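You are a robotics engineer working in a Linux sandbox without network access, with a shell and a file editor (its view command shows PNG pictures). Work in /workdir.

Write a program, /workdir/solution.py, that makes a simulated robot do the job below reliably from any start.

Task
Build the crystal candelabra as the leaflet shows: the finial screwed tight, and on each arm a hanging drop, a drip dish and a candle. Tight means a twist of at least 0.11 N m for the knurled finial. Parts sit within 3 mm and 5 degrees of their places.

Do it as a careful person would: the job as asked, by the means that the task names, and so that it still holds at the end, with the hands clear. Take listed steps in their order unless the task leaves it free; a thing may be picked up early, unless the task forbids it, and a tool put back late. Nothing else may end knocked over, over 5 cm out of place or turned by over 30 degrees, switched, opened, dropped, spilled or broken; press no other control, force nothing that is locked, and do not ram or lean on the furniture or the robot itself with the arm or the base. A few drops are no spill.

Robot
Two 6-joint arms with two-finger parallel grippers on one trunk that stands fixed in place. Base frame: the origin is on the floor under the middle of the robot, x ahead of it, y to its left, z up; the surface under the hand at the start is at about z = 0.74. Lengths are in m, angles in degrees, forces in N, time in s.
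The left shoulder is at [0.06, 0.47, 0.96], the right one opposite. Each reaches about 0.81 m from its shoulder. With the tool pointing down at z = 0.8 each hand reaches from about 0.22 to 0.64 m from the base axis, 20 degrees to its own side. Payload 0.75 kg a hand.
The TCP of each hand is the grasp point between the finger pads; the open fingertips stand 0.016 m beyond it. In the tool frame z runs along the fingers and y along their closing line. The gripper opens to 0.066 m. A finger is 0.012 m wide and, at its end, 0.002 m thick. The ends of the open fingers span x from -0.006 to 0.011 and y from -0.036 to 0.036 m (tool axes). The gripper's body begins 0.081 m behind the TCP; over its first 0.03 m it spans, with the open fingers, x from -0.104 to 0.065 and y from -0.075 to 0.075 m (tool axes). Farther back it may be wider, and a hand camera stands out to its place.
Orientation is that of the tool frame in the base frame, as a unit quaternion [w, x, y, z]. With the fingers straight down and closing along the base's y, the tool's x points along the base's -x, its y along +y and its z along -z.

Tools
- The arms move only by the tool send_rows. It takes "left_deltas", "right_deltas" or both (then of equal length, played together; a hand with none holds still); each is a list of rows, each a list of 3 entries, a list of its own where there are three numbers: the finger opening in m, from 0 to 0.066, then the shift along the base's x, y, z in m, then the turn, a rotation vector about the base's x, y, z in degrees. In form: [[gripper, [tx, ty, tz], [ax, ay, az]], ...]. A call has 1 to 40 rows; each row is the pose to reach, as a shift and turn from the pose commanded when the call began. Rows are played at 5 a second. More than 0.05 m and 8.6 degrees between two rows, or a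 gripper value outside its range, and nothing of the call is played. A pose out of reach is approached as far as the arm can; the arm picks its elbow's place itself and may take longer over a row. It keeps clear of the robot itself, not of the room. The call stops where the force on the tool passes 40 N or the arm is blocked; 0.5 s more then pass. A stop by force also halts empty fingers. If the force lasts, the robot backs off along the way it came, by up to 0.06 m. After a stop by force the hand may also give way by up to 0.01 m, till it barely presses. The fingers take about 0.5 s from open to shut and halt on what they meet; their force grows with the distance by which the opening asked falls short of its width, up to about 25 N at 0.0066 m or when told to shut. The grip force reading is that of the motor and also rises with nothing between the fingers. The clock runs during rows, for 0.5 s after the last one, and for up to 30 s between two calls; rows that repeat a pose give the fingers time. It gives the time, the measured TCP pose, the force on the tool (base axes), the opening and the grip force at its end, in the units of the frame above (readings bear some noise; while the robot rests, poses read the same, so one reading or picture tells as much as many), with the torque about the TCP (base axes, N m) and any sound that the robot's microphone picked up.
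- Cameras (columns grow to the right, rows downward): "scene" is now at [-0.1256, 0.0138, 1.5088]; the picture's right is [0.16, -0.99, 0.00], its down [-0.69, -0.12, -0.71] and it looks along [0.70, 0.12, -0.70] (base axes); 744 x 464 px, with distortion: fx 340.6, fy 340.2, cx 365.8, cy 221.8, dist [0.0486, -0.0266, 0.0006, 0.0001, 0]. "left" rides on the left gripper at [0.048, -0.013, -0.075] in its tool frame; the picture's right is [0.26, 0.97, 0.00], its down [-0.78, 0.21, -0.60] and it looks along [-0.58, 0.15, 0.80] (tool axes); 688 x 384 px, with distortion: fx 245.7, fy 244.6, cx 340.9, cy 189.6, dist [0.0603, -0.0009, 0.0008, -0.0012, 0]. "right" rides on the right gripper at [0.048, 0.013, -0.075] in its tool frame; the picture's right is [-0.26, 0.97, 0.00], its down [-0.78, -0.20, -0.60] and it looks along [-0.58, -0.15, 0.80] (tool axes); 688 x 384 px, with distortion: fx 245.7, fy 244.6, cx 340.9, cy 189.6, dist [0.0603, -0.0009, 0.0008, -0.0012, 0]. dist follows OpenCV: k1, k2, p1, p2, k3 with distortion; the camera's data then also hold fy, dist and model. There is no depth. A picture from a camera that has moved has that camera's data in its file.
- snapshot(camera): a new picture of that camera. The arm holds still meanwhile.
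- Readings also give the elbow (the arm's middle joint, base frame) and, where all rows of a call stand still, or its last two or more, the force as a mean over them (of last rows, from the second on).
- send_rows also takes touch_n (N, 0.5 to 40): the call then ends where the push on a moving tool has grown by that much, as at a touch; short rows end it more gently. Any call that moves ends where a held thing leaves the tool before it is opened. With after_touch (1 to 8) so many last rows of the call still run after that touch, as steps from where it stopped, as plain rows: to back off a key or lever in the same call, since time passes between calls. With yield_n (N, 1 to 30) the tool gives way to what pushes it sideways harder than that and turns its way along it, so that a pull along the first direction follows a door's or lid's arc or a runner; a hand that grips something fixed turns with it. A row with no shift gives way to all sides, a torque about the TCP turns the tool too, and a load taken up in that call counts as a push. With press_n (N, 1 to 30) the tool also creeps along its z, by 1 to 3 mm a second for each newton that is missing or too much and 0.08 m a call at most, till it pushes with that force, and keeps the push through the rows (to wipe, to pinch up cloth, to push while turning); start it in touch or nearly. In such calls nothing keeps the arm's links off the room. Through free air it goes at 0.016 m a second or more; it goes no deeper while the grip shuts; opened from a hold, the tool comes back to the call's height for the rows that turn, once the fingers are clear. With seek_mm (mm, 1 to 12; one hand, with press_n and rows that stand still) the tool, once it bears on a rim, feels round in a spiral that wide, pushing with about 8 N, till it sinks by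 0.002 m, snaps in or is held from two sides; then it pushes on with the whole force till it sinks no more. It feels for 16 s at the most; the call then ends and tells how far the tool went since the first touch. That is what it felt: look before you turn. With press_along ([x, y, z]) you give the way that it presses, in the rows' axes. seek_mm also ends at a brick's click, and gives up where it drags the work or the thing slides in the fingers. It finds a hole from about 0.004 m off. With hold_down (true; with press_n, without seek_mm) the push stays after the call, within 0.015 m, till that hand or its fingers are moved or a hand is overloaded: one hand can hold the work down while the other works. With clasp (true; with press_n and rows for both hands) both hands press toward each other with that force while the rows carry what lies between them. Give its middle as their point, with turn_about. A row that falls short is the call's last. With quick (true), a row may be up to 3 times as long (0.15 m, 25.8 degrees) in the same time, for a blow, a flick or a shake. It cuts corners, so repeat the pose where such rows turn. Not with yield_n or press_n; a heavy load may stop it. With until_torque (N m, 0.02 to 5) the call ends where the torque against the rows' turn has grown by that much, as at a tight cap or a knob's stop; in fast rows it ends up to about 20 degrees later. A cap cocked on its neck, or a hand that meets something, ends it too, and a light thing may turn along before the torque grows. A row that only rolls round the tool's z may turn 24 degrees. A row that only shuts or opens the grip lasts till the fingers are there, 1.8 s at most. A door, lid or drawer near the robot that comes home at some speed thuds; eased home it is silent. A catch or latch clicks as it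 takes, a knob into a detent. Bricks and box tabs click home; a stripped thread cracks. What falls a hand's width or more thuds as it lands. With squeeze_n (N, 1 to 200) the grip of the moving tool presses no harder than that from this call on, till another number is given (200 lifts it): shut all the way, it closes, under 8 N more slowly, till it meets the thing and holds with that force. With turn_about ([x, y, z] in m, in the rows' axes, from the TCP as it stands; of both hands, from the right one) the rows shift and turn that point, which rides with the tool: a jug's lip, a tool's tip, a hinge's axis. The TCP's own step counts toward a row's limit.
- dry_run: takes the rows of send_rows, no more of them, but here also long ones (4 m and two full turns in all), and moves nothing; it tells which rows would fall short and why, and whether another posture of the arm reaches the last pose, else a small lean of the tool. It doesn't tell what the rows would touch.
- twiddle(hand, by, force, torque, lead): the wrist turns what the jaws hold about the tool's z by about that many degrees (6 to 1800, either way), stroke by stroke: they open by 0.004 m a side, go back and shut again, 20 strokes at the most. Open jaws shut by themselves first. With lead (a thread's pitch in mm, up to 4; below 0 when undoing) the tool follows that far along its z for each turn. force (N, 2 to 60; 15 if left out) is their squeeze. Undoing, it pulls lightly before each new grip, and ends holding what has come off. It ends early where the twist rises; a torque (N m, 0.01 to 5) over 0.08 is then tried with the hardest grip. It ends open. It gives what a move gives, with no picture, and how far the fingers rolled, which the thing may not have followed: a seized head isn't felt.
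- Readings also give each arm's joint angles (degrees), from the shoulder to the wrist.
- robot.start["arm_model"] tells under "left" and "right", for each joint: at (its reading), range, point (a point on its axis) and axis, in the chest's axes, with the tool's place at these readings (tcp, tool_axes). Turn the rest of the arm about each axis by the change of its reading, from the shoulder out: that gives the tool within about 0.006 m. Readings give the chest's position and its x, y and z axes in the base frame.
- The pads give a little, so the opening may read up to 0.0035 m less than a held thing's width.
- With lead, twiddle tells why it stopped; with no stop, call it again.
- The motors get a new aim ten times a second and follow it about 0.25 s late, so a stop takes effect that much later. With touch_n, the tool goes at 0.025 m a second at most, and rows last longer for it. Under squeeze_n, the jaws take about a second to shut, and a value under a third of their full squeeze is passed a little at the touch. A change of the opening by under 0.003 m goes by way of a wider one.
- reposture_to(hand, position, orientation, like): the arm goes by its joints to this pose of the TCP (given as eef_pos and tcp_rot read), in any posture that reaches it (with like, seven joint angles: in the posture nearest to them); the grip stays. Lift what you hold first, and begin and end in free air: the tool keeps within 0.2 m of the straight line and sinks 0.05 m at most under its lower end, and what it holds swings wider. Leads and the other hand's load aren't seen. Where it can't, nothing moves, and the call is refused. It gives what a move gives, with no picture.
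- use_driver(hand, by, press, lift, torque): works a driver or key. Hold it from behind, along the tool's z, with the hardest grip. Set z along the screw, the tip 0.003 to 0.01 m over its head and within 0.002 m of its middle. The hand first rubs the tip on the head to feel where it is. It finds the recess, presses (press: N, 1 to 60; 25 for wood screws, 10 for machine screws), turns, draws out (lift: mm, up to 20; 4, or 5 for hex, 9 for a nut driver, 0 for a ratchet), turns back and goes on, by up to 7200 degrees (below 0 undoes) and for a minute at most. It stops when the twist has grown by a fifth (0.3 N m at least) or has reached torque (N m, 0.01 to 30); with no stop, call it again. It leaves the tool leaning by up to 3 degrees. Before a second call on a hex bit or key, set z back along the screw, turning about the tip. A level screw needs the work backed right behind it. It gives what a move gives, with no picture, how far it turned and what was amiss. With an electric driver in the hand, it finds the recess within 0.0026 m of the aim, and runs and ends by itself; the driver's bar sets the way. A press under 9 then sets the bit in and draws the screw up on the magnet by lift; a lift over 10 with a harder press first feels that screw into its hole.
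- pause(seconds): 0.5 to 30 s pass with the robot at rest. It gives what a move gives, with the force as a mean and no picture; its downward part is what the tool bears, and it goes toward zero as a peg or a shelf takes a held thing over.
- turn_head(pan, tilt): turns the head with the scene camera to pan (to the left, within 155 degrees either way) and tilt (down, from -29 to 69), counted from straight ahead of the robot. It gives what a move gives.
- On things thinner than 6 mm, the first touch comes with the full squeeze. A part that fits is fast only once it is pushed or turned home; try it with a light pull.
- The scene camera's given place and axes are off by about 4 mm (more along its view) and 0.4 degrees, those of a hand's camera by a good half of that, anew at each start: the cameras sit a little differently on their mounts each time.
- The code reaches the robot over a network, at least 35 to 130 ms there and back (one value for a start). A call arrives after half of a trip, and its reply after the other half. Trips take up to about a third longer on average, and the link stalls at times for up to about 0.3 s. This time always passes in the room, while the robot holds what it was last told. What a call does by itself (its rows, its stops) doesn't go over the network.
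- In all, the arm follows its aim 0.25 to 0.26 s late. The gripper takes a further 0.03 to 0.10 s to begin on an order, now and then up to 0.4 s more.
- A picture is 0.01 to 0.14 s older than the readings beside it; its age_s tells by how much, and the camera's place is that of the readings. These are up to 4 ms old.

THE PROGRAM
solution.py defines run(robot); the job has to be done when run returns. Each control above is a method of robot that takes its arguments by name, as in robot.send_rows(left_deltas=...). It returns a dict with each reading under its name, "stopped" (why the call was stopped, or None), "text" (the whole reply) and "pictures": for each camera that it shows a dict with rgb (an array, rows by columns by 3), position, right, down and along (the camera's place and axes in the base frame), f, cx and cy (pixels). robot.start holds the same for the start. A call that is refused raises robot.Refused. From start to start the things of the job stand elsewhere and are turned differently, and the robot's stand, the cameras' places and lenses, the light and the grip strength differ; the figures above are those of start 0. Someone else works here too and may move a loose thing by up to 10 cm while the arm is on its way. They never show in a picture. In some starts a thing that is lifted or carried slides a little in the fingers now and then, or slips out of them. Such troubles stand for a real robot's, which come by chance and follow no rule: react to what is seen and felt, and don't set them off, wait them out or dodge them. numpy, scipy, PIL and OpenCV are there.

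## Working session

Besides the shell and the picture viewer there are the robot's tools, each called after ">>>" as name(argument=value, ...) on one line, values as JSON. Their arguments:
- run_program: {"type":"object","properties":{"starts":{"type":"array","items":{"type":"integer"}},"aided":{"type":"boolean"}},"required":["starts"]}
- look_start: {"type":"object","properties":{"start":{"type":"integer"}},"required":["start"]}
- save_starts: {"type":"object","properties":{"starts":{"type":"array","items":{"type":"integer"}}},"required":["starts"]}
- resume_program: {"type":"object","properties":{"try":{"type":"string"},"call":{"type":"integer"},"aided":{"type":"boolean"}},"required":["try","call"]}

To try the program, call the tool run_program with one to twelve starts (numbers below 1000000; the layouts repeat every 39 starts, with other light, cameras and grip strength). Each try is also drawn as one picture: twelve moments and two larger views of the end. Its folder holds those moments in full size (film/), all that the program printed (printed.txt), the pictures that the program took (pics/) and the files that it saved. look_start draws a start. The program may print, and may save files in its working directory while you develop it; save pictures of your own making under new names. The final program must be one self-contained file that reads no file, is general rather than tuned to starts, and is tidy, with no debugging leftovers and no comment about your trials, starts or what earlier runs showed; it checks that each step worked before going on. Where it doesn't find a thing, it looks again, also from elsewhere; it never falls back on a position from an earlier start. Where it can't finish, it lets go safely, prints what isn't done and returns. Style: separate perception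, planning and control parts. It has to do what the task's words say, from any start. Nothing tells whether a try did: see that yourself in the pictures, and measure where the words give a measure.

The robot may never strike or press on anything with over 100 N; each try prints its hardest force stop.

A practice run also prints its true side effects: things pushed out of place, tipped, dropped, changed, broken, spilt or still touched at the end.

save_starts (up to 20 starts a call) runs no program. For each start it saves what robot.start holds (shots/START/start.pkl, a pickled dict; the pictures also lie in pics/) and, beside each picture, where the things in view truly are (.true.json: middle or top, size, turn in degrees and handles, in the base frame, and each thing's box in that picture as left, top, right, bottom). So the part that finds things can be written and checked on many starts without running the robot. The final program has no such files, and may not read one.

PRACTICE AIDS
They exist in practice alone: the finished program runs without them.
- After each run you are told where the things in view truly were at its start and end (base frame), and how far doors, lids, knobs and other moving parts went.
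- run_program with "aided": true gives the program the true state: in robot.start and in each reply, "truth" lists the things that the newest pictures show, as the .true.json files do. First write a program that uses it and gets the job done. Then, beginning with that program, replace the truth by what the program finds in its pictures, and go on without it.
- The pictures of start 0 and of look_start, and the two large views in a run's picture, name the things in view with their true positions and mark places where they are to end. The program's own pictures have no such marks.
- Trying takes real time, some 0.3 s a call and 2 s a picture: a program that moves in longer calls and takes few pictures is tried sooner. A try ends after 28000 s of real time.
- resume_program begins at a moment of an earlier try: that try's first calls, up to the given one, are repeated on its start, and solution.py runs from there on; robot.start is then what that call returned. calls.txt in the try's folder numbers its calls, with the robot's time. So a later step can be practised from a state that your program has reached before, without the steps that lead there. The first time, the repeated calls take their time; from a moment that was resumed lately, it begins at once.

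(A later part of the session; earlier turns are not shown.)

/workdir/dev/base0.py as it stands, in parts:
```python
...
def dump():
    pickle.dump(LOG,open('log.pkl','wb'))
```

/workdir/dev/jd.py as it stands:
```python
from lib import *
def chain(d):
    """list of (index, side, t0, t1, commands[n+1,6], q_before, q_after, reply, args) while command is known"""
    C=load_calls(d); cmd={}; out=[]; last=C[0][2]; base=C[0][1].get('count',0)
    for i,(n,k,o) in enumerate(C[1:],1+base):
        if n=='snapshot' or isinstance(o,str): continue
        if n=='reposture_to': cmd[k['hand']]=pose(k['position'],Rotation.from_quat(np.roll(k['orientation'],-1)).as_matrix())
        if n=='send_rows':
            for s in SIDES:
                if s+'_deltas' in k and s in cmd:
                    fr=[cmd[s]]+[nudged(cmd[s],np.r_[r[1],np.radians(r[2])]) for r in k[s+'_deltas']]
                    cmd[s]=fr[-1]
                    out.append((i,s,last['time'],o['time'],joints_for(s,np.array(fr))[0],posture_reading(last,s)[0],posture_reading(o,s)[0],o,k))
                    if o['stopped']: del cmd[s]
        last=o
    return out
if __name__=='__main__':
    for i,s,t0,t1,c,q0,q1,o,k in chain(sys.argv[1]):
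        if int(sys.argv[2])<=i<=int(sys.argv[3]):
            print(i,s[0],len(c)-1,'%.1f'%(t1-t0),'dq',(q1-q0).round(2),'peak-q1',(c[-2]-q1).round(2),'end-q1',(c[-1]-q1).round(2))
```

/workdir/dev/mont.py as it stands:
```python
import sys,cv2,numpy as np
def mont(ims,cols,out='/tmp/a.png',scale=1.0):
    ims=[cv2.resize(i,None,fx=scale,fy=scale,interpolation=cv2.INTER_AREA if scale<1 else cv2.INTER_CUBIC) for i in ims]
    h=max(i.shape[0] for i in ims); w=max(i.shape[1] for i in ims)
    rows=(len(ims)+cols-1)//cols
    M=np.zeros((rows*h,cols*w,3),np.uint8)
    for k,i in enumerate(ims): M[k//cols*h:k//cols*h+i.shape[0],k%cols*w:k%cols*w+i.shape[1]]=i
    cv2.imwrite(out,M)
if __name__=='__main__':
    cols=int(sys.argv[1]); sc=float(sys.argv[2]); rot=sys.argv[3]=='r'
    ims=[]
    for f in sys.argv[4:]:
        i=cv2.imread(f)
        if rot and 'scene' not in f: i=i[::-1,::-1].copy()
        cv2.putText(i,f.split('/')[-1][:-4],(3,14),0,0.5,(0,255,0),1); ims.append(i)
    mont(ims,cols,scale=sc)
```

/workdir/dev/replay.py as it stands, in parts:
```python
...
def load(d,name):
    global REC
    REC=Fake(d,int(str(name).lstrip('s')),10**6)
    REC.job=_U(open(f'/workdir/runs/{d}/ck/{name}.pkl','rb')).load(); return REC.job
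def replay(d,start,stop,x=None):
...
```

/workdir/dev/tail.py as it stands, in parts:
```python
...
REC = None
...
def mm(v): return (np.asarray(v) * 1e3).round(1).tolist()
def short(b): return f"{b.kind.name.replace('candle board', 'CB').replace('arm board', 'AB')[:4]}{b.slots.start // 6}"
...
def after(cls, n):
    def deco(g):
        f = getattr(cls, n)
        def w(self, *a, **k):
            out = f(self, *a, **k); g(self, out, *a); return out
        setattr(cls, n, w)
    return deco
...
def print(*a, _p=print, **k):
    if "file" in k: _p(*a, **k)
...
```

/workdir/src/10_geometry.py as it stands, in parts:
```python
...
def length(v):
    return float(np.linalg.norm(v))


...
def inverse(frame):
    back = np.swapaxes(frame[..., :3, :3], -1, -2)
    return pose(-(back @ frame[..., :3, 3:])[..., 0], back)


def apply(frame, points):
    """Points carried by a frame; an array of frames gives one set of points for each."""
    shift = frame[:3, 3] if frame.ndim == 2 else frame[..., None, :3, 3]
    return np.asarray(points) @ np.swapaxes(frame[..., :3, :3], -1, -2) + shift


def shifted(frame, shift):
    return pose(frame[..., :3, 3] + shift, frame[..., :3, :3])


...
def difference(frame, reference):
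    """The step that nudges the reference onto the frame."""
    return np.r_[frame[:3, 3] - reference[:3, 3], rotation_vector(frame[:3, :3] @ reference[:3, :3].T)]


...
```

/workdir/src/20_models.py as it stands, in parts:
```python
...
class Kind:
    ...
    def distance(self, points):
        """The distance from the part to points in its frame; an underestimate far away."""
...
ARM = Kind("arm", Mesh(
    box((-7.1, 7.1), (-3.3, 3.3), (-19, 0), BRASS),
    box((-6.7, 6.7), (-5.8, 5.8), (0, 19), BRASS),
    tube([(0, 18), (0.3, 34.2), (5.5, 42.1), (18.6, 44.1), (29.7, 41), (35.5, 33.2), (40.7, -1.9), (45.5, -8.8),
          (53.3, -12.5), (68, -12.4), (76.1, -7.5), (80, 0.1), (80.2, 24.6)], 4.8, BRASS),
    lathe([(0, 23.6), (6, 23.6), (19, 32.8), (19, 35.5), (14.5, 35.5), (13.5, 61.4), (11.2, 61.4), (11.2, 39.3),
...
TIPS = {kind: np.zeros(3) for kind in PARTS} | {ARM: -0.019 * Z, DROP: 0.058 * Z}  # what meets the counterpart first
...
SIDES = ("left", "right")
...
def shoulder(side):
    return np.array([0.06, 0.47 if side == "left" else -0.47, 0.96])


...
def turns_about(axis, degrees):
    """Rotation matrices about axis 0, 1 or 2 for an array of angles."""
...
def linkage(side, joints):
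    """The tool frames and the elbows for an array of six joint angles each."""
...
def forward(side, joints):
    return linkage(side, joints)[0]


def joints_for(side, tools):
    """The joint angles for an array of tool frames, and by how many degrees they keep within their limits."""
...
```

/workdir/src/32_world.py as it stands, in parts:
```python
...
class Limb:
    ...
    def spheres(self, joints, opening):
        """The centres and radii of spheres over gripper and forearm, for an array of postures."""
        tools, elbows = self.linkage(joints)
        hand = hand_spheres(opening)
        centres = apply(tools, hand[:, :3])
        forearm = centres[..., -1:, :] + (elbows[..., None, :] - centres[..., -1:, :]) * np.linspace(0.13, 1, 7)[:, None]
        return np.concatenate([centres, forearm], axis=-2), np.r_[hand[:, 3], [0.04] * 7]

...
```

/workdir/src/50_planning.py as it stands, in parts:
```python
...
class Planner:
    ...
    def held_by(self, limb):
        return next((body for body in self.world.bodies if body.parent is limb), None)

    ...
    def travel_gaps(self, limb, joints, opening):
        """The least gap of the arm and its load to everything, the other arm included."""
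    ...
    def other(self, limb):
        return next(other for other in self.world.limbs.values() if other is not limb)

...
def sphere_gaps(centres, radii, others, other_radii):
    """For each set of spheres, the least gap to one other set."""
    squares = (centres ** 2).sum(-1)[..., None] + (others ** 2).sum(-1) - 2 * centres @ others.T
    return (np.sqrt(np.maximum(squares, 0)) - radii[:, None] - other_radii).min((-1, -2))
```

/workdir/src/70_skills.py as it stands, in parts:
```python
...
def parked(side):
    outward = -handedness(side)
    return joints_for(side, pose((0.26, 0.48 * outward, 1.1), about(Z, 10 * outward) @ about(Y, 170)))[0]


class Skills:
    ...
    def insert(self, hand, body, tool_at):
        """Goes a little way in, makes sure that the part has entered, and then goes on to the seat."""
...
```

```bash
cd /workdir; cat > /tmp/k.py <<'E'
import sys; sys.path.insert(0,'/workdir/dev')
from jd import *
np.set_printoptions(precision=2,suppress=True,linewidth=200)
def jac(s,q):
    T=forward(s,q+np.r_[np.zeros((1,6)),0.01*np.eye(6)]); return np.array([difference(t,T[0]) for t in T[1:]]).T/np.radians(0.01)
for st in (2,11,18,19,25,26,30):
  rows={s:[] for s in SIDES}
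  for i,s,t0,t1,c,q0,q1,o,k in chain(f'020_start{st}'):
    if o['stopped'] or 'press_n' in k: continue
    tau=-jac(s,q1).T@np.r_[o[s+'_wrist_force'],o[s+'_torque']]
    rows[s].append(np.r_[c[-1]-q1,tau])
  for s in SIDES:
    A=np.array(rows[s])
    if len(A)<25: continue
    K=[];R=[];B=[]
    for j in range(6):
        p=np.polyfit(np.radians(A[:,j]),A[:,6+j],1); K.append(p[0]); B.append(p[1]); R.append(np.corrcoef(A[:,j],A[:,6+j])[0,1])
    print(st,s,len(A),'K',np.array(K).round(0),'r',np.array(R),'b',np.array(B))
E
python /tmp/k.py
```

```text
2 left 49 K [ 40.  76. 223.  17.  11.  10.] r [0.29 0.47 0.51 0.29 0.05 0.75] b [ 0.04  0.95  1.02 -0.04 -0.04  0.02]
11 left 86 K [38. 42. 56.  4. 52.  3.] r [0.18 0.4  0.21 0.07 0.23 0.32] b [-0.02  0.21  0.43 -0.02  0.14 -0.01]
11 right 72 K [159. -29. 231.  92.  39.   2.] r [ 0.98 -0.24  0.69  0.74  0.13  0.18] b [ 0.09 -0.8   1.53 -0.46  0.38  0.03]
18 left 163 K [111.  93. 183.  23.  88.  11.] r [0.41 0.53 0.4  0.4  0.27 0.77] b [ 0.05  1.62  0.9  -0.01  0.28 -0.  ]
19 left 67 K [-36.  50.  11.  29.  71.   3.] r [-0.08  0.42  0.04  0.34  0.23  0.29] b [-0.04  0.32 -0.47 -0.07  0.17 -0.  ]
25 left 172 K [ 25.  39. 274.  14.  -8.   5.] r [ 0.14  0.3   0.66  0.27 -0.03  0.49] b [-0.01  0.23  1.16  0.01  0.11  0.01]
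25 right 267 K [154.  -8. 229.  91.  39.   2.] r [ 0.98 -0.06  0.64  0.78  0.12  0.19] b [-0.03 -0.17  1.53 -0.28  0.32  0.01]
26 left 32 K [ 26.  19. 198.   5.  10.   4.] r [0.15 0.17 0.47 0.14 0.04 0.37] b [ 0.02 -0.28  0.83  0.   -0.07  0.02]
30 right 111 K [158.  26. 248.  80.  71.   1.] r [0.97 0.2  0.77 0.67 0.23 0.09] b [-0.13  0.44  1.57 -0.22  0.    0.01]
```

```bash
cd /workdir; cat > /tmp/k.py <<'E'
import sys,os; sys.path.insert(0,'/workdir/dev')
from jd import *
np.set_printoptions(precision=2,suppress=True,linewidth=200)
def jac(s,q):
    T=forward(s,q+np.r_[np.zeros((1,6)),0.01*np.eye(6)]); return np.array([difference(t,T[0]) for t in T[1:]]).T/np.radians(0.01)
D=[]
for d in sorted(os.listdir('runs')):
  if d<'014': continue
  prev=None
  try: ch=chain(d)
  except Exception as e: continue
  for i,s,t0,t1,c,q0,q1,o,k in ch:
    if o['stopped'] or 'press_n' in k: prev=None; continue
    tau=-jac(s,q1).T@np.r_[o[s+'_wrist_force'],o[s+'_torque']]
    cur=(s,q1,np.r_[c[-1]-q1,tau])
    if prev and prev[0]==s and np.abs(prev[1]-q1).max()<5: D.append(cur[2]-prev[2])
    prev=cur
D=np.array(D); print(len(D))
for j in range(6):
    x,y=np.radians(D[:,j]),D[:,6+j]
    out=[]
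    for lo,hi in ((.1,.3),(.3,.6),(.6,1.2),(1.2,9)):
        m=(np.abs(D[:,j])>lo)&(np.abs(D[:,j])<hi)
        if m.sum()>3: out.append(f"{lo}: n{m.sum()} K{np.median(y[m]/x[m]):.0f} iqr{np.subtract(*np.percentile(y[m]/x[m],[75,25])):.0f}")
    print(j,*out,sep=' | ')
E
python /tmp/k.py
```

```text
838
0 | 0.1: n220 K84 iqr273 | 0.3: n41 K146 iqr200 | 0.6: n14 K117 iqr86 | 1.2: n23 K156 iqr75
1 | 0.1: n220 K73 iqr483 | 0.3: n91 K83 iqr262 | 0.6: n45 K26 iqr159 | 1.2: n4 K4 iqr53
2 | 0.1: n286 K94 iqr762 | 0.3: n150 K227 iqr379 | 0.6: n31 K169 iqr239 | 1.2: n4 K201 iqr324
3 | 0.1: n314 K8 iqr113 | 0.3: n134 K23 iqr60 | 0.6: n48 K14 iqr33
4 | 0.1: n352 K7 iqr390 | 0.3: n126 K61 iqr246 | 0.6: n18 K58 iqr136
5 | 0.1: n324 K2 iqr20 | 0.3: n176 K4 iqr11 | 0.6: n69 K4 iqr8
```

```bash
cd /workdir; cat > /tmp/r.py <<'E'
import sys; sys.path.insert(0,'/workdir/dev')
import replay as R
from replay import *
R._LOG=open('/dev/null','w')
EV=[]
def note(kind):
    def g(h,out,tool,*a):
        body=R.REC.job.planner.held_by(h.limb)
        if body is None or body.kind is not ARM: return
        EV.append((sys.argv[1],R.REC.count,kind,a,h.side,h.limb.joints_for(tool)[0],h.limb.joints.copy(),apply(body.local,TIPS[ARM]),difference(h.limb.frame,tool)))
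    return g
after(Hand,'slide')(note('slide')); after(Hand,'wiggle')(note('wiggle'))
try: replay(sys.argv[1],0,int(sys.argv[2]),'x5')
except BaseException as e: sys.stdout.write(repr(e))
pickle.dump(EV,open(f'/tmp/ev_{sys.argv[1]}.pkl','wb'))
E
(for a in "2 76" "19 104" "26 80" "18 130"; do set -- $a; python /tmp/r.py 020_start$1 $2; done) & (for a in "11 200" "25 405"; do set -- $a; python /tmp/r.py 020_start$1 $2; done); wait
cat > /tmp/s.py <<'E'
import sys; sys.path.insert(0,'/workdir/dev')
from lib import *
np.set_printoptions(precision=2,suppress=True,linewidth=200)
def jac(s,q,tip):
    T=apply(forward(s,q+np.r_[np.zeros((1,6)),0.01*np.eye(6)]),tip[None])[:,0]; return (T[1:]-T[0]).T/np.radians(0.01)
for f in sorted(glob.glob('/tmp/ev_020*')):
    for d,n,kind,a,s,path,q,tip,e in pickle.load(open(f,'rb')):
        J=jac(s,q,tip); lag=J@np.radians(q-path)
        if (kind=='wiggle' or a[:1]==(0.003,)) and lag[2]>0.0028: print(d[9:],n,kind[0],'lag',lag*1e3,'dq',q-path,'Jz',J[2])
E
python /tmp/s.py
```

```text
11 140 s lag [1.45 0.08 4.43] dq [-0.17 -0.48 -0.1   0.07  0.1  -0.21] Jz [ 0.   -0.49 -0.38 -0.05 -0.08  0.04]
11 156 s lag [ 1.78 -1.82  5.17] dq [ 0.06 -0.33 -0.36 -0.09  0.24  0.27] Jz [ 0.   -0.49 -0.37 -0.06 -0.07  0.04]
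18 58 s lag [ 1.22 -1.12  5.71] dq [ 0.06 -0.36 -0.17 -0.32  0.07 -0.11] Jz [ 0.   -0.64 -0.4  -0.09 -0.1  -0.04]
18 113 s lag [ 1.87 -1.13  4.09] dq [ 0.04 -0.24 -0.29 -0.26 -0.1   0.22] Jz [ 0.   -0.62 -0.38  0.11 -0.05 -0.  ]
19 43 s lag [0.94 0.2  3.46] dq [-0.02 -0.19 -0.32 -0.05  0.46 -0.05] Jz [ 0.   -0.55 -0.36 -0.09 -0.05  0.04]
19 49 s lag [ 1.39 -2.07  4.47] dq [ 0.07 -0.05 -0.63 -0.08  0.4   0.3 ] Jz [ 0.   -0.55 -0.37 -0.09 -0.06  0.04]
19 50 w lag [ 2.85 -2.38  4.05] dq [-0.12 -0.09 -0.42 -0.   -0.08  0.63] Jz [ 0.   -0.55 -0.37 -0.09 -0.06  0.04]
19 68 s lag [ 3.37 -1.66  5.14] dq [-0.08 -0.14 -0.49 -0.28  0.17  0.46] Jz [ 0.   -0.55 -0.36 -0.1  -0.05  0.04]
19 92 s lag [1.15 1.3  5.36] dq [-0.06 -0.79  0.57 -0.26 -0.04  0.35] Jz [ 0.   -0.56 -0.29 -0.15  0.01 -0.03]
19 93 w lag [2.69 2.02 3.65] dq [-0.25  0.04 -0.7  -0.08  0.71 -0.38] Jz [ 0.   -0.56 -0.29 -0.15  0.01 -0.03]
2 43 s lag [3.12 0.78 3.78] dq [-0.34 -0.29 -0.38 -0.08  0.11 -0.59] Jz [ 0.   -0.37 -0.27  0.08  0.01 -0.02]
2 51 s lag [ 2.72 -1.24  4.53] dq [-0.11 -0.24 -0.58  0.01  0.21 -0.57] Jz [ 0.   -0.38 -0.27  0.08  0.   -0.02]
2 52 w lag [ 3.21 -1.77  3.89] dq [-0.05 -0.15 -0.57  0.06  0.09 -0.18] Jz [ 0.   -0.38 -0.27  0.08  0.   -0.02]
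2 69 s lag [2.41 0.11 4.93] dq [-0.19 -0.44 -0.43 -0.1   0.28 -0.46] Jz [ 0.   -0.37 -0.26  0.08  0.02 -0.02]
25 282 s lag [ 0.23 -1.2   4.16] dq [ 0.05 -0.43 -0.14 -0.19  0.28 -0.36] Jz [ 0.   -0.47 -0.39  0.02 -0.1  -0.04]
25 298 s lag [ 2.74 -1.98  4.93] dq [ 0.03 -0.33 -0.26 -0.34 -0.13 -0.59] Jz [ 0.   -0.47 -0.4   0.04 -0.07 -0.05]
25 299 w lag [ 1.28 -2.44  3.28] dq [-0.01 -0.13 -0.2   0.36  0.01 -0.68] Jz [ 0.   -0.47 -0.39  0.04 -0.06 -0.05]
25 328 s lag [1.45 0.21 3.31] dq [-0.11 -0.14 -0.31 -0.    0.24 -0.09] Jz [ 0.   -0.6  -0.35  0.13 -0.02 -0.  ]
25 329 w lag [3.56 0.37 5.01] dq [-0.34 -0.14 -0.47  0.3   0.27 -0.4 ] Jz [ 0.   -0.6  -0.36  0.13 -0.02 -0.  ]
25 337 s lag [ 0.47 -0.19  3.08] dq [-0.09 -0.29  0.01  0.09  0.14 -0.06] Jz [ 0.   -0.6  -0.36  0.12 -0.04  0.  ]
25 338 w lag [ 3.17 -1.07  4.56] dq [-0.32 -0.23 -0.4  -0.05  0.41 -0.04] Jz [ 0.   -0.61 -0.36  0.12 -0.04 -0.  ]
25 383 s lag [0.79 1.35 2.86] dq [-0.22 -0.46  0.22  0.07 -0.03 -0.15] Jz [ 0.   -0.48 -0.29  0.08  0.   -0.  ]
26 64 s lag [ 0.15 -0.95  3.98] dq [ 0.1  -0.35 -0.18 -0.18  0.2   0.18] Jz [ 0.   -0.53 -0.38  0.09 -0.1   0.04]
26 72 s lag [ 1.62 -1.03  4.56] dq [-0.11 -0.28 -0.29  0.17  0.18  0.1 ] Jz [ 0.   -0.53 -0.38  0.09 -0.09  0.04]
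26 73 w lag [ 2.52 -0.73  3.65] dq [-0.2  -0.2  -0.22  0.16  0.02  0.26] Jz [ 0.   -0.53 -0.38  0.09 -0.09  0.04]
```

```bash
cd /workdir
f(){ sed -n "/^\[$2\]/,/^\[$3\]/p" runs/020_start$1/log.txt | grep -v "checkpoint" | cut -c1-170; }; echo 13; sed -n '/stand at/,$p' runs/020_start13/log.txt | grep -v checkpoint | cut -c1-170 | head -24;  echo 30;  sed -n '/stand at/,$p' runs/020_start30/log.txt | grep -v "checkpoint\|slide err\|  look" | cut -c1-150 | head -50
```

```text
13
[25] stand at [393.3, 49.0] goal [378.3, 109.0]
[25] > slide_stand stan10  cpu14
[27] > close_in left stan10 <left c0.9 w27 lean60 tool60 at[0.392, 0.049, 0.8]> cpu23
[28]   look left AB9:62(3.2,1) arm12:78(2.1,0) arm11:92(1.7,0) arm13:89(1.0,0) dish23:95(1.0,1) stan10:87(2.3,1)
[29]   slide err [0.2, 0.2, -2.2] 0.4deg F [-0.9, 4.4, -0.5]
[30]   look left AB9:63 arm12:95 arm13:87 dish23:92 stan10:80
[31]   slide err [-3.1, -0.7, -0.3] 0.3deg F [-1.9, -1.8, -0.1]
[32]   slide err [-2.4, -0.8, -0.8] 0.3deg F [-2.4, -3.1, -1.0]
[33]   slide err [-1.0, 0.2, -2.7] 0.2deg F [-4.6, 8.0, 0.7]
[34]   slide err [-0.9, 0.2, -2.6] 0.3deg F [2.6, -9.3, -4.7]
[35]   slide err [-1.0, 0.3, -2.6] 0.4deg F [1.6, -8.8, -0.2]
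[36]   grip 0.0 -> 36.4 22.6
[36] SETBACK the fingers missed the stand
[38]   grip 45.0 -> 45.5 0.0
[39]   slide err [0.7, 1.4, -2.7] 0.5deg F [0.2, -1.3, -1.7]
[39] > slide_stand stan10  cpu23
[39] SETBACK the left arm finds no free way
[39] > slide_stand stan10  cpu25
[39] SETBACK the left arm finds no free way
[39] > slide_stand stan10  cpu28
[39] SETBACK the left arm finds no free way
[39] > slide_stand stan10  cpu30
[39] SETBACK the left arm finds no free way
[39] > slide_stand stan10  cpu32
30
[24] stand at [459.7, 67.2] goal [369.7, 97.2]
[24] > slide_stand stan10  cpu23
[26] > close_in right stan10 <right c1.2 w27 lean65 tool65 at[0.459, 0.065, 0.8]> cpu25
[32]   grip 0.0 -> 27.0 30.4
[33]   haul [-28.7, 8.7, -0.0] lag [-18.5, 15.5, 22.6] at [453.0, 61.0, 798.0] F [23.4, 14.4, -6.0] open 26.9
[34]   haul [-28.3, 10.0, -0.0] lag [-35.4, 26.8, 22.4] at [441.3, 59.7, 798.4] F [22.5, 4.0, -4.0] open 26.9
[35]   haul [-27.6, 11.8, -0.0] lag [-55.3, 38.5, 22.5] at [433.3, 59.8, 798.4] F [29.4, 0.1, -3.8] open 26.9
[36] stopped: stopped in row 5 (right hand): the arm was blocked; the commanded pose is now the measured one
[37]   haul [-27.1, 12.9, -0.0] lag [4.0, 4.0, 19.2] at [428.1, 60.5, 798.1] F [-2.2, -1.0, -0.6] open 26.9
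[40]   grip 45.0 -> 44.6 0.0
[44] > slide_stand stan10  cpu26
[45] > close_in right stan10 <right c0.8 w27 lean65 tool66 at[0.429, 0.064, 0.801]> cpu26
[53]   grip 0.0 -> 26.7 31.7
[54]   haul [-27.2, 12.7, -0.0] lag [-20.7, 18.0, 20.3] at [427.0, 61.7, 798.3] F [18.0, 3.6, -1.2] open 26.7
[55]   haul [-26.8, 13.5, -0.0] lag [-43.5, 31.0, 20.0] at [422.8, 62.2, 798.8] F [23.2, -1.4, -1.9] open 26.7
[56]   haul [-26.5, 14.1, -0.0] lag [-66.8, 44.5, 20.2] at [419.4, 62.8, 798.7] F [25.0, -14.4, 0.7] open 26.7
[57] stopped: stopped in row 4 (right hand): the arm was blocked; the commanded pose is now the measured one
[58]   haul [-26.3, 14.5, -0.0] lag [4.1, 4.0, 17.5] at [417.6, 64.7, 798.7] F [-2.5, -2.1, 0.5] open 26.7
[61]   grip 45.0 -> 44.6 0.0
[65] > slide_stand stan10  cpu28
[67] > close_in right stan10 <right c0.8 w27 lean70 tool71 at[0.418, 0.067, 0.801]> cpu28
[73]   grip 0.0 -> 0.1 24.0
[73] SETBACK the fingers missed the stand
[75]   grip 45.0 -> 44.8 0.1
[76] > slide_stand stan10  cpu29
[78] > close_in right stan10 <right c1.2 w27 lean55 tool56 at[0.419, 0.064, 0.795]> cpu38
[83]   grip 0.0 -> 0.0 21.6
[83] SETBACK the fingers missed the stand
[85]   grip 45.0 -> 44.7 0.2
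[86] > slide_stand stan10  cpu39
[88] > close_in right stan10 <right c2.3 w27 lean70 tool71 at[0.418, 0.067, 0.801]> cpu43
[97]   grip 0.0 -> 0.0 25.0
[97] SETBACK the fingers missed the stand
[99]   grip 45.0 -> 44.6 0.1
[100] > slide_stand stan10  cpu43
[102] > close_in right stan10 <right c2.7 w27 lean55 tool56 at[0.419, 0.064, 0.795]> cpu50
[107]   grip 0.0 -> 0.3 24.6
[107] SETBACK the fingers missed the stand
[109]   grip 45.0 -> 44.9 0.2
[110] > slide_stand stan10  cpu50
[112] > close_in right stan10 <right c3.8 w27 lean70 tool71 at[0.418, 0.067, 0.801]> cpu55
[117]   grip 0.0 -> 0.1 23.3
[117] SETBACK the fingers missed the stand
[119]   grip 45.0 -> 44.9 0.0
[120] > slide_stand stan10  cpu55
[122] > close_in right stan10 <right c4.2 w27 lean55 tool56 at[0.419, 0.064, 0.795]> cpu65
[127]   grip 0.0 -> 0.1 22.6
[127] SETBACK the fingers missed the stand
[129]   grip 45.0 -> 44.8 0.1
[130] > slide_stand stan10  cpu65
```

```bash
cd /workdir; for s in 11 25; do echo $s;  sed -n '/stand at/,/GRASP/p' runs/020_start$s/log.txt | grep -v "checkpoint\|slide err\|  look\|> slide_st" | cut -c1-130 | head -48; done
```

```text
11
[24] stand at [495.3, 34.3] goal [375.3, 64.3]
[26] > close_in right stan10 <right c1.4 w27 lean65 tool65 at[0.495, 0.032, 0.8]> cpu16
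[35]   grip 0.0 -> 26.6 33.0
[36]   haul [-29.3, 6.6, -0.0] lag [-13.8, 15.1, 25.8] at [484.3, 26.4, 798.6] F [22.2, 13.7, -8.6] open 26.7
[37]   haul [-28.9, 7.9, -0.0] lag [-27.5, 24.0, 24.8] at [469.0, 25.4, 799.4] F [20.9, 3.7, -5.7] open 26.6
[38]   haul [-28.5, 9.3, -0.0] lag [-38.4, 30.6, 23.9] at [451.4, 28.1, 800.2] F [22.9, -2.0, -3.0] open 25.6
[39]   haul [-28.2, 10.3, -0.0] lag [-54.8, 38.9, 23.5] at [439.6, 30.1, 800.4] F [27.4, -4.4, -2.2] open 25.6
[40] stopped: stopped in row 5 (right hand): the arm was blocked; the commanded pose is now the measured one
[41]   haul [-27.9, 11.1, -0.0] lag [5.7, 4.9, 22.3] at [430.1, 31.0, 800.1] F [-2.6, -2.8, 0.1] open 25.6
[44]   grip 45.0 -> 45.4 0.0
[49] > close_in right stan10 <right c0.7 w27 lean65 tool65 at[0.432, 0.035, 0.801]> cpu18
[60]   grip 0.0 -> 26.6 32.9
[61]   haul [-27.9, 11.1, -0.0] lag [-19.9, 17.3, 21.0] at [429.4, 32.8, 798.8] F [19.9, 6.0, -2.7] open 26.5
[62]   haul [-27.5, 11.9, -0.0] lag [-38.5, 28.4, 20.4] at [420.5, 33.5, 799.2] F [21.4, -3.3, -1.6] open 26.5
[63]   haul [-26.8, 13.5, -0.0] lag [-61.5, 40.6, 19.9] at [416.6, 34.6, 799.5] F [25.1, -11.6, -1.7] open 26.4
[64] stopped: stopped in row 4 (right hand): the arm was blocked; the commanded pose is now the measured one
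[65]   haul [-26.6, 13.8, -0.0] lag [4.2, 4.2, 18.1] at [414.9, 34.8, 799.5] F [-0.7, -0.3, -0.1] open 26.4
[68]   grip 45.0 -> 45.7 0.1
[73] > close_in right stan10 <right c0.6 w27 lean65 tool65 at[0.415, 0.037, 0.801]> cpu19
[80]   grip 0.0 -> 27.0 32.7
[81]   haul [-26.7, 13.7, -0.0] lag [-20.1, 18.5, 20.6] at [413.4, 37.4, 799.4] F [12.5, -8.1, -0.1] open 26.9
[82]   haul [-26.5, 14.0, -0.0] lag [-30.0, 20.9, 19.8] at [397.0, 48.9, 800.0] F [18.8, 0.4, -1.6] open 26.3
[83]   haul [-21.1, 8.2, -0.0] lag [-47.7, 28.8, 19.6] at [393.6, 49.0, 800.0] F [24.5, -2.9, -2.6] open 26.3
[84]   haul [-18.0, 8.0, -0.0] lag [-63.5, 36.5, 19.4] at [391.5, 49.2, 800.1] F [24.3, -11.3, 0.0] open 26.3
[85] stopped: stopped in row 3 (right hand): the arm was blocked; the commanded pose is now the measured one
[86]   haul [-16.0, 7.8, -0.0] lag [3.8, 4.7, 18.9] at [389.9, 49.3, 799.9] F [-2.2, -2.3, -0.8] open 26.3
[89]   grip 45.0 -> 44.9 0.0
[94] > close_in right stan10 <right c0.6 w27 lean65 tool65 at[0.39, 0.051, 0.801]> cpu21
[99]   grip 0.0 -> 27.2 32.5
[100]   haul [-14.0, 7.5, -0.0] lag [-10.5, 13.2, 18.8] at [390.5, 50.3, 799.0] F [9.3, -8.4, -0.2] open 27.2
[101]   haul [-13.0, 7.7, -0.0] lag [-21.0, 17.9, 17.8] at [388.0, 53.1, 799.9] F [11.5, -12.2, -0.9] open 26.8
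[102]   haul [-10.6, 4.8, -0.0] lag [-29.4, 21.9, 17.9] at [385.8, 53.9, 799.7] F [15.3, -7.6, -3.2] open 26.8
[103]   haul [-8.6, 4.0, -0.0] lag [-31.7, 20.5, 17.5] at [379.5, 59.2, 800.0] F [17.9, -1.4, -4.3] open 26.8
[106]   grip 45.0 -> 44.4 0.0
[110] === GRASP radial
25
[24] stand at [445.6, 60.4] goal [355.6, 90.4]
[27] > close_in right stan10 <right c1.1 w27 lean70 tool70 at[0.445, 0.058, 0.8]> cpu22
[32]   grip 0.0 -> 28.7 30.0
[33]   haul [-28.9, 8.1, -0.0] lag [-19.3, 15.2, 19.3] at [440.2, 54.8, 801.0] F [22.1, 12.7, -2.8] open 28.7
[34]   haul [-28.5, 9.5, -0.0] lag [-37.7, 25.0, 19.1] at [430.4, 54.4, 800.9] F [24.2, 3.3, -1.9] open 28.6
[35]   haul [-28.0, 10.7, -0.0] lag [-54.6, 35.2, 19.3] at [419.5, 54.8, 800.5] F [27.8, -0.2, -2.8] open 28.6
[36] stopped: stopped in row 5 (right hand): the arm was blocked; the commanded pose is now the measured one
[37]   haul [-27.5, 12.0, -0.0] lag [4.1, 4.0, 18.6] at [417.6, 54.7, 800.2] F [-5.1, -3.2, 0.7] open 28.4
[40]   grip 45.0 -> 44.7 0.1
[45] > close_in right stan10 <right c0.8 w27 lean65 tool66 at[0.418, 0.054, 0.801]> cpu24
[53]   grip 0.0 -> 26.8 28.8
[54]   haul [-27.0, 13.1, -0.0] lag [-19.8, 18.8, 22.4] at [415.6, 52.9, 798.1] F [13.3, -5.3, 0.5] open 26.7
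[55]   haul [-26.7, 13.6, -0.0] lag [-41.1, 29.5, 21.9] at [410.4, 55.8, 798.3] F [17.8, -11.0, 0.5] open 26.7
[56]   haul [-26.8, 13.5, -0.0] lag [-64.4, 41.6, 21.7] at [407.0, 57.1, 798.3] F [22.4, -18.8, 1.1] open 26.7
[57] stopped: stopped in row 4 (right hand): the arm was blocked; the commanded pose is now the measured one
[58]   haul [-26.7, 13.6, -0.0] lag [3.9, 4.9, 19.9] at [402.9, 60.4, 798.8] F [-1.3, -0.3, 0.2] open 26.7
[61]   grip 45.0 -> 45.1 0.3
[66] > close_in right stan10 <right c0.7 w27 lean70 tool71 at[0.402, 0.062, 0.801]> cpu25
[71]   grip 0.0 -> 27.9 29.0
[72]   haul [-27.2, 12.6, -0.0] lag [-23.6, 17.5, 18.4] at [402.6, 61.6, 799.3] F [15.2, 0.3, 0.3] open 27.4
[73]   haul [-27.3, 12.5, -0.0] lag [-48.5, 29.4, 18.5] at [400.4, 61.9, 798.9] F [25.4, -1.5, -0.4] open 26.9
[74]   haul [-27.1, 12.8, -0.0] lag [-72.9, 41.7, 18.1] at [397.8, 62.2, 799.1] F [31.1, -8.5, 0.1] open 26.9
[75] stopped: stopped in row 1 (right hand): the arm was blocked; the commanded pose is now the measured one
[76]   haul [-26.9, 13.3, -0.0] lag [3.3, 5.0, 16.6] at [397.8, 61.8, 799.4] F [-4.6, -6.6, 1.7] open 26.9
[79]   grip 45.0 -> 45.3 0.0
[85] > close_in right stan10 <right c0.7 w27 lean70 tool71 at[0.398, 0.062, 0.801]> cpu27
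[92]   grip 0.0 -> 27.6 29.4
[93]   haul [-26.9, 13.2, -0.0] lag [-22.6, 17.3, 18.1] at [398.0, 62.6, 799.7] F [16.0, -0.8, 0.0] open 27.4
[94]   haul [-26.9, 13.2, -0.0] lag [-49.3, 30.3, 18.5] at [397.8, 62.5, 799.1] F [22.2, -6.9, 0.1] open 27.3
[95] stopped: stopped in row 5 (right hand): the arm was blocked; the commanded pose is now the measured one
[96]   haul [-26.9, 13.3, -0.0] lag [3.2, 4.5, 16.8] at [398.0, 62.6, 799.2] F [-4.1, -3.2, 0.6] open 27.3
[99]   grip 45.0 -> 45.1 0.1
[105] > close_in right stan10 <right c0.7 w27 lean70 tool71 at[0.398, 0.062, 0.801]> cpu28
[113]   grip 0.0 -> 27.6 28.7
[114]   haul [-26.9, 13.2, -0.0] lag [-23.8, 17.5, 17.4] at [397.8, 62.3, 799.5] F [16.1, 1.7, -0.3] open 27.4
[115]   haul [-26.9, 13.2, -0.0] lag [-50.3, 30.3, 17.4] at [397.5, 62.4, 799.2] F [24.2, -4.7, -0.1] open 27.3
[116] stopped: stopped in row 5 (right hand): the arm was blocked; the commanded pose is now the measured one
[117]   haul [-26.9, 13.2, -0.0] lag [2.5, 4.5, 16.2] at [397.6, 62.5, 799.4] F [-1.4, -1.5, -0.3] open 27.3
[120]   grip 45.0 -> 45.0 0.0
[126] > close_in right stan10 <right c0.7 w27 lean70 tool71 at[0.398, 0.062, 0.801]> cpu30
[131]   grip 0.0 -> 27.7 28.5
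[132]   haul [-26.9, 13.4, -0.0] lag [-24.0, 18.3, 18.6] at [398.0, 62.0, 799.2] F [14.1, -3.9, -0.2] open 27.1
[133]   haul [-26.8, 13.4, -0.0] lag [-50.2, 30.9, 18.6] at [397.4, 62.4, 799.0] F [25.9, -0.6, -1.4] open 27.4
[134] stopped: stopped in row 5 (right hand): the arm was blocked; the commanded pose is now the measured one
[135]   haul [-26.9, 13.3, -0.0] lag [2.3, 5.1, 17.1] at [397.6, 62.4, 799.1] F [-3.2, -4.6, 0.2] open 27.4
[138]   grip 45.0 -> 45.3 0.0
[144] > close_in right stan10 <right c0.7 w27 lean70 tool71 at[0.398, 0.062, 0.801]> cpu32
[150]   grip 0.0 -> 27.6 29.5
```

```bash
cd /workdir; cat > dev/gapinfo.py <<'E'
import sys; sys.path.insert(0,'/workdir/dev')
from replay import *
out=lambda *a: sys.stdout.write(' '.join(str(x) for x in a)+'\n')
def gapinfo(job,side,q=None,opening=None):
    P=job.planner; limb=job.world.limbs[side]; q=limb.joints if q is None else q
    c,r=limb.spheres(q[None],limb.opening if opening is None else opening); c=c[0]; held=P.held_by(limb)
    out('q',q,'own',mm(np.linalg.norm(c[-7:-3]-c[-11],axis=-1).min()-0.066))
    d=P.room.distance(c)-r; out(' room',mm(d.min()),d.argmin(),mm(c[d.argmin()]))
    o=P.other(limb); out(' other',mm(sphere_gaps(c,r,*o.spheres(o.joints,o.opening))))
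    for b in job.world.bodies:
        if b.root is limb: continue
        d=b.kind.distance(apply(inverse(b.frame),c))-r
        if d.min()<0.025: out(' ',short(b),mm(d.min()),'sphere',d.argmin(),mm(c[d.argmin()]))
        if held is not None:
            d=b.kind.distance(apply(inverse(b.frame)@limb.linkage(q)[0]@held.local,held.kind.shell))
            if d.min()<0.02: out('  load-',short(b),mm(d.min()))
E
cat > /tmp/m.py <<'E'
import sys; sys.path.insert(0,'/workdir/dev')
from gapinfo import *
for d,n in (('020_start13','s39'),('020_start11','s224'),('020_start2','s89'),('020_start18','s261')):
    job=load(d,n); out(d); gapinfo(job,'left')
E
python /tmp/m.py; cat > /tmp/k.py <<'E'
import sys,os; sys.path.insert(0,'/workdir/dev')
from jd import *
np.set_printoptions(precision=2,suppress=True,linewidth=200)
def jac(s,q):
    T=forward(s,q+np.r_[np.zeros((1,6)),0.01*np.eye(6)]); return np.array([difference(t,T[0]) for t in T[1:]]).T/np.radians(0.01)
A=[]
for d in sorted(os.listdir('runs')):
  if d<'014': continue
  try: ch=chain(d)
  except Exception as e: continue
  for i,s,t0,t1,c,q0,q1,o,k in ch:
    if o['stopped'] or 'press_n' in k: continue
    J=jac(s,q1); tau=-J.T@np.r_[o[s+'_wrist_force'],o[s+'_torque']]
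    T,el=linkage(s,q1); w=T[:3,3]-0.2*T[:3,2]; hr=lambda p:length((p-shoulder(s))[:2])
    A.append(np.r_[np.radians(c[-1]-q1),tau,hr(el),hr(w),hr(T[:3,3]),J[2]])
A=np.array(A); print(len(A))
for j in range(6):
    Xr=np.c_[A[:,j],A[:,12:15],A[:,15+j],np.ones(len(A))]
    p=np.linalg.lstsq(Xr,A[:,6+j],rcond=None)[0]; print(j,p,'res',np.std(Xr@p-A[:,6+j]).round(2),'range',np.degrees(np.percentile(A[:,j],[0,1,99,100])))
E
python /tmp/k.py
```

```text
020_start13
q [ 74.9  48.9  82.5 -65.9  72.4 126.3] own 52.9
 room 13.1 69 [201.6, 4.1, 899.1]
 other 430.0
  stan10 17.7 sphere 33 [354.7, 14.0, 819.0]
020_start11
q [ 55.7  24.9  89.4 -43.8  34.6  63.9] own 85.9
 room 131.9 75 [206.5, 251.4, 1171.9]
 other 429.5
  stan10 -4.7 sphere 61 [377.2, 63.4, 1003.0]
020_start2
q [ 21.5  18.4 115.  -44.5  78.2 133.7] own 45.7
 room 96.4 74 [289.8, 382.8, 1136.4]
 other 729.6
  load- AB9 19.7
020_start18
q [ -1.3 -37.  115.1  -1.8  91.4   8.6] own 84.7
 room 60.0 77 [-81.6, 467.9, 1235.5]
 other 578.8
2050
0 [155.87  -0.23  -0.31  -0.04   0.     0.17] res 0.67 range [-1.36 -0.45  4.88  7.47]
1 [29.58  2.38 -1.61  4.5   3.79  0.13] res 1.14 range [-3.63 -2.61 -0.03  0.46]
2 [195.88   2.78   0.79  -3.02  -4.01   0.48] res 1.77 range [-2.43 -1.15  0.61  1.75]
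3 [58.08 -0.66  0.64 -0.31 -2.   -0.07] res 0.4 range [-1.94 -1.02  0.8   1.3 ]
4 [46.9   0.02 -1.74  0.85 -0.26  0.47] res 1.09 range [-1.05 -0.65  0.63  0.95]
5 [ 3.7   0.08 -0.08  0.03  0.    0.01] res 0.05 range [-1.99 -0.75  0.78  1.86]
```

```bash
cd /workdir; cat > /tmp/m.py <<'E'
import sys; sys.path.insert(0,'/workdir/dev')
from gapinfo import *
job=load('020_start13','s39'); P=job.planner; limb=job.world.limbs['left']
gapinfo(job,'left',parked('left'))
t=limb.frame
for w in np.r_[[Z], turns_about(2, np.arange(0, 360, 45)) @ (0.9, 0, 0.45),[-t[:3,2]]]:
    q,room=limb.joints_for(shifted(t,np.outer(np.linspace(0,0.12,7),w)))
    out(w,round(room.min()),P.travel_gaps(limb,q,limb.opening)*1e3)
out(P.travel_gaps(limb,np.linspace(limb.joints,parked('left'),20),limb.opening)*1e3)
for q in np.linspace(limb.joints,parked('left'),5)[1:3]: gapinfo(job,'left',q)
E
python /tmp/m.py
```

```text
q [ -1.4 -36.1 114.7  -1.5  91.5   8.5] own 84.4
 room 70.0 77 [-72.3, 473.7, 1238.8]
 other 792.7
[0. 0. 1.] 17 [13.1  3.5  1.   8.3 27.9 37.1 36.8]
[0.9 0.  0.5] 17 [13.1  1.5 -5.3 -7.9 -8.  -9.2 -7. ]
[0.6 0.6 0.5] 17 [13.1 -0.3 -6.1 -7.7 -7.5 -5.  -1.3]
[0.  0.9 0.5] 17 [13.1  4.  -1.6 -1.3  8.4 23.3 40.4]
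[-0.6  0.6  0.5] 17 [13.1  6.3 15.3  6.1 -4.1 -7.3  1.7]
[-0.9  0.   0.5] 17 [ 13.1   6.3   5.4  -7.2 -16.3  -7.3   1.7]
[-0.6 -0.6  0.5] 12 [13.1  6.3 15.3  6.1 -4.1 -7.3  1.7]
[-0.  -0.9  0.5] -2 [13.1  8.6  7.7 14.3 27.4 41.4 41.4]
[ 0.6 -0.6  0.5] 3 [13.1  1.  -2.9 -6.  -3.8  4.  18.6]
[-0.9 -0.2  0.5] 17 [ 13.1   6.9   7.3  -4.3 -13.9  -4.2   5.4]
[ 13.1  -5.7  -3.1  -5.8  -5.1  21.7  55.4  78.9 142.4 157.5 162.5 150.7 130.  111.6 100.   94.1  70.   70.   70.   70. ]
q [ 55.8  27.6  90.6 -49.8  77.1  96.9] own 62.9
 room 117.3 75 [202.5, 248.3, 1157.3]
 other 468.2
  stan10 14.1 sphere 59 [386.3, 91.0, 968.3]
q [ 36.7   6.4  98.6 -33.7  81.9  67.4] own 73.5
 room 156.3 72 [295.3, 287.7, 1196.3]
 other 604.6
```

```bash
cd /workdir; f(){ sed -n "/^\[$2\]/,/^\[$3\]/p" runs/020_start$1/log.txt | grep -v "checkpoint" | cut -c1-200; }; f 11 167 176; f 18 140 143; echo; f 18 184 186; echo; f 25 411 414; ls runs/020_start11/pics | tail -22 | tr '\n' ' '
```

```text
[167] > close_in left arm13 <left c3.4 w10 lean45 tool48 at[0.514, 0.308, 0.839]> cpu31
[168]   look left arm12:70 AB9:86 fini24:83 colu20:100(1.2,0) arm13:53
[169]   slide err [-2.3, 1.8, -7.3] 1.0deg F [-6.9, 5.2, -1.7]
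[170]   slide err [-1.5, -0.2, 0.1] 0.2deg F [-0.1, -0.3, -0.2]
[171]   look left arm12:82 AB9:87 fini24:79 colu20:100 !arm13:44/c93/s0/n121 !arm13:36/c92/s0/n119
[171] SETBACK the arm is no longer where it was
[173]   grip 27.6 -> 27.6 0.1
[174]   slide err [-1.3, 0.1, -4.6] 0.8deg F [-9.8, 6.6, -2.6]
[174] === GRASP tangent
[174] > take ['arm12']  cpu32
[176] > close_in left arm12 <left c9.8 w28 lean45 tool42 at[0.414, 0.247, 0.842]> cpu33
[140] > close_in left arm11 <left c11.7 w28 lean30 tool32 at[0.436, 0.032, 0.916]> cpu36
[141]   look left AB9:79(1.6,0) CB8:82 stan10:85 colu19:74 dish20:56(1.1,1) arm24:69 fini23:97 !arm11:10/c13/s15/n190 !arm11:12/c15/s6/n160
[141] SETBACK the arm is no longer where it was
[143]   grip 46.0 -> 46.4 0.0

[184] > close_in left arm24 <left c1.6 w28 lean30 tool29 at[0.431, 0.041, 0.913]> cpu43
[185]   look left CB8:79 stan10:80 arm12:85 !arm25:24/c39/s0/n119 !arm24:22/c56/s2/n106 !arm24:22/c55/s4/n106
[185] SETBACK the arm is no longer where it was
[187]   grip 46.0 -> 45.5 0.1
[188]   slide err [-0.1, -0.1, -1.9] 0.1deg F [7.8, -4.2, 2.8]
[188] > hunt  cpu44
[191]   look scene CB8:94(1.5,0) AB9:93(1.6,0) arm12:84(1.2,0) stan10:93(1.5,0) !arm25:25/c39/s0/n158 dish21:94 dish22:92 dish20:78(4.1,0) colu19:92 drop15:87 cand16:96 cand17:86 cand18:93 drop13:85 f
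[193]   look left !arm25:17/c55/s1/n124 AB9:82 !dish20:70/c82/s42/n208 colu19:84 stan10:57 fini23:100
[195]   look left stan10:93 !arm25:16/c54/s1/n169 AB9:79 dish20:64(3.6,1) colu19:86(1.2,0) fini23:96
[197]   look left !arm25:18/c44/s1/n157 !dish20:58/c85/s38/n226 AB9:87 colu19:94 stan10:84 arm12:76
[197]   found arm26 [0.607, -0.111, 0.757] tilt83 s0.83 c0.97 n433
[197] > take ['arm25', 'arm26']  cpu47
[200] > close_in left arm25 <left c4.9 w10 lean60 tool79 at[0.434, -0.005, 0.843]> cpu48
[201]   look left !stan10:66/c19/s1/n76 arm26:84 !dish20:32/c32/s5/n72 !arm25:9/c37/s3/n172 !arm25:18/c49/s11/n129
[201] SETBACK the arm is no longer where it was
[203]   grip 27.6 -> 27.9 0.1
[204]   slide err [0.3, 1.4, -3.6] 0.4deg F [1.6, -0.4, -3.8]
[204] > hunt  cpu48
[208]   look scene CB8:93(1.4,0) AB9:94(1.6,0) arm12:81(1.1,0) stan10:91(1.6,0) arm26:81(1.3,0) dish21:94 dish20:73(3.6,0) dish22:90 colu19:90 cand16:96 cand17:86 cand18:89 drop13:85 drop15:87 fini23:
[211]   look right arm12:91(2.0,0) stan10:81 arm26:81 CB8:85 dish20:52(2.9,1) drop13:94
[216]   look left arm12:85(1.1,0) stan10:85 arm26:85 CB8:87(1.1,0) dish20:52(2.9,1) colu19:83(1.2,1)
[219]   look left stan10:86(1.0,0) arm12:85 dish20:72(3.1,0) AB9:67(1.0,0) colu19:86(1.9,1) CB8:100
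[219]   found arm27 [0.392, 0.009, 0.766] tilt108 s0.86 c0.88 n759
[219] > take ['arm26', 'arm27']  cpu57
[220] > close_in left arm27 <left c2.3 w28 lean90 tool19 at[0.368, 0.036, 0.763]> cpu57
[221]   look left dish20:74(2.9,1) AB9:71(1.2,0) !fini23:56/c76/s12/n34 arm27:75(1.7,4)
[222]   slide err [0.3, -0.6, 1.7] 0.2deg F [-2.6, 1.8, -1.5]
[223]   look left dish20:72 !stan10:39/c100/s1/n28 arm27:93(1.3,5)
[224]   slide err [-0.4, 1.7, -1.1] 0.3deg F [-0.9, 0.7, -2.2]
[225]   slide err [0.2, -1.4, 1.0] 0.1deg F [0.9, -2.3, -1.8]
[226]   slide err [-0.4, -0.1, 2.0] 0.3deg F [-1.0, 1.0, -0.3]
[227]   slide err [0.5, 0.5, -0.7] 0.1deg F [1.8, -2.2, -0.6]
[228]   grip 0.0 -> 28.2 32.9
[229]   slide err [-0.4, 0.7, -3.2] 0.3deg F [3.3, -4.8, -1.4]
[230]   look left dish20:72(1.5,1) stan10:50 arm27:85(1.7,2)
[230] > put left <left c0.5 w30 lean88 tool88 at[0.415, 0.031, 0.912]> cpu58
[233]   look left arm27:81(0.2,0)
[234]   slide err [0.6, -0.1, 1.5] 0.3deg F [-0.9, 2.3, -0.9]
[235]   look left arm27:86(0.0,0)
[236]   slide err [0.3, -1.0, -0.1] 0.4deg F [1.4, -3.4, -2.1]
[237]   slide err [0.8, 0.3, -1.5] 0.5deg F [1.2, -4.3, -2.6]
[238]   slide err [0.3, 0.3, -1.7] 0.3deg F [2.3, -3.0, -3.7]
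[239]   slide err [0.2, -0.0, -0.4] 0.1deg F [2.1, -2.9, -2.2]
[240]   slide err [-0.1, 0.4, -0.9] 0.2deg F [-1.0, 2.8, -1.7]
[241]   look left arm27:81(0.1,0)
[242]   slide err [0.5, 0.1, -0.6] 0.2deg F [0.4, -3.2, -3.9]
[243]   slide err [0.2, -0.3, -0.5] 0.1deg F [0.8, -1.3, -3.7]
[243] > insert left arm27  cpu60
[244]   slide err [1.2, 0.1, 4.1] 0.7deg F [-0.1, -5.4, -1.6]
[245]   wiggle err [2.0, 0.5, 0.1] 0.3deg F [2.5, -1.4, -3.3]
[246]   slide err [2.4, 1.7, 8.5] 1.4deg F [-0.3, 2.4, 1.7]
[246] > release left arm27 stan10 cpu60
[248]   grip 46.2 -> 46.2 0.1
[249]   slide err [1.8, 0.6, 1.3] 0.5deg F [1.0, -4.9, -3.3]
[250]   look left stan10:87 arm27:89
[250]   seated? arm27 [0.5, -0.7, -1.4] tilt [-0.1, 1.9, -1.5] misses 0
[250] > take ['arm26']  cpu60
[252] > close_in right arm26 <right c15.2 w10 lean60 tool24 at[0.591, -0.136, 0.763]> cpu61
[253]   look right CB8:67(1.0,0) arm26:86
[254]   slide err [-0.5, 0.9, -1.4] 0.4deg F [-3.5, -2.3, -1.0]
[255]   look right CB8:74 arm26:78
[256]   slide err [-0.2, 1.2, 0.3] 0.4deg F [-0.3, 0.0, -0.3]
[257]   slide err [-0.1, -0.4, -2.3] 0.1deg F [14.9, 13.0, 1.9]
[258]   slide err [0.4, -0.5, -0.6] 0.2deg F [13.2, 10.1, -1.9]
[259]   grip 0.0 -> 8.9 32.9
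[260]   slide err [-2.5, -1.0, -8.1] 1.0deg F [10.7, 9.5, -2.7]
[261]   look right CB8:72 arm26:68(0.8,2)
[261] > pass_on right  cpu62
[261] SETBACK no arm finds a free way there
[261] Traceback (most recent call last):
  File "solution.py", line 2464, in run
    for kind in (ARM, DROP, DISH, CANDLE): job.mount(kind)
                                           ~~~~~~~~~^^^^^^
  File "solution.py", line 2260, in mount
    self.persist(lambda: self.mount_next(kind), lambda: all(seat.part is not None for seat in self.seats[kind]))
    ~~~~~~~~~~~~^^^^^^^^^^^^^^^^^^^^^^^^^^^^^^^^^^^^^^^^^^^^^^^^^^^^^^^^^^^^^^^^^^^^^^^^^^^^^^^^^^^^^^^^^^^^^^^^
  File "solution.py", line 2202, in persist
    action()
    ~~~~~~^^
  File "solution.py", line 2260, in <lambda>
    self.persist(lambda: self.mount_next(kind), lambda: all(seat.part is not None for seat in self.seats[kind]))
                         ~~~~~~~~~~~~~~~^^^^^^
  File "solution.py", line 2249, in mount_next
    self.skills.pass_on(hand, worth)
    ~~~~~~~~~~~~~~~~~~~^^^^^^^^^^^^^
  File "solution.py", line 2323, in w
    LOG(">", _n, *[brief(x) for x in a], f"cpu{time.process_time():.0f}"); return _f(self, *a, **k)
                                                                                  ~~^^^^^^^^^^^^^^^
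  File "solution.py", line 2026, in pass_on
    self.go_first([(giver, tool, None)])
    ~~~~~~~~~~~~~^^^^^^^^^^^^^^^^^^^^^^^
  File "solution.py", line 1866, in go_first
    raise Setback("no arm finds a free way there")
<run_path>.Setback: no arm finds a free way there


218_left.json 218_left.png 220_left.json 220_left.png 227_left.json 227_left.png 230_left.json 230_left.png 233_left.json 233_left.png 236_left.json 236_left.png 241_left.json 241_left.png 244_left.json 244_left.png 250_left.json 250_left.png 254_left.json 254_left.png 259_left.json 259_left.png 
```

```bash
cd /workdir; cat > /tmp/m.py <<'E'
import sys; sys.path.insert(0,'/workdir/dev')
import replay as R
from replay import *
R._LOG=open('/dev/null','w'); R.WANT[:]=[132,168,171,194]
replay('020_start11',0,195,'x5'); mont(R.IMS,2,scale=0.7)
E
python /tmp/m.py; cat src/30_pictures.py | sed -n '1,295p' | grep -n "def \|^class " 
```

```text
10:def ramp(values, low, high):
14:def sample(image, places):
19:def given_frame(data):
25:class Picture:
28:    def __init__(self, camera, data, postures):
42:    def colour_cues(self):
58:    def warmth(self):
63:    def likely(self, material):
70:    def project(self, points):
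73:    def shows(self, pixels):
78:    def slope_map(self, material):
93:class Outline:
101:    def __len__(self):
104:    def __getitem__(self, which):
108:class View:
111:    def __init__(self, picture, frame, solids=(), balls=np.zeros((0, 4))):
116:    def pixels(self, points):
119:    def on_level(self, pixels, height):
124:    def from_above(self, image, height):
130:    def may_show(self, mesh, place):
135:    def facets(self, mesh, place):
143:    def hidden(self, pixels, depths, own, key):
161:    def outline(self, mesh, place, key=None, most=260):
190:    def flow(self, points, pivot):
197:    def edges_near(self, line, reach):
218:    def likeness(self, line, pixels):
228:def best_sample(score, mean, root, rounds=6, count=500):
240:class Fit:
252:def fit_model(kind, guess, spread, views, key=None):
264:        def score(steps):
```

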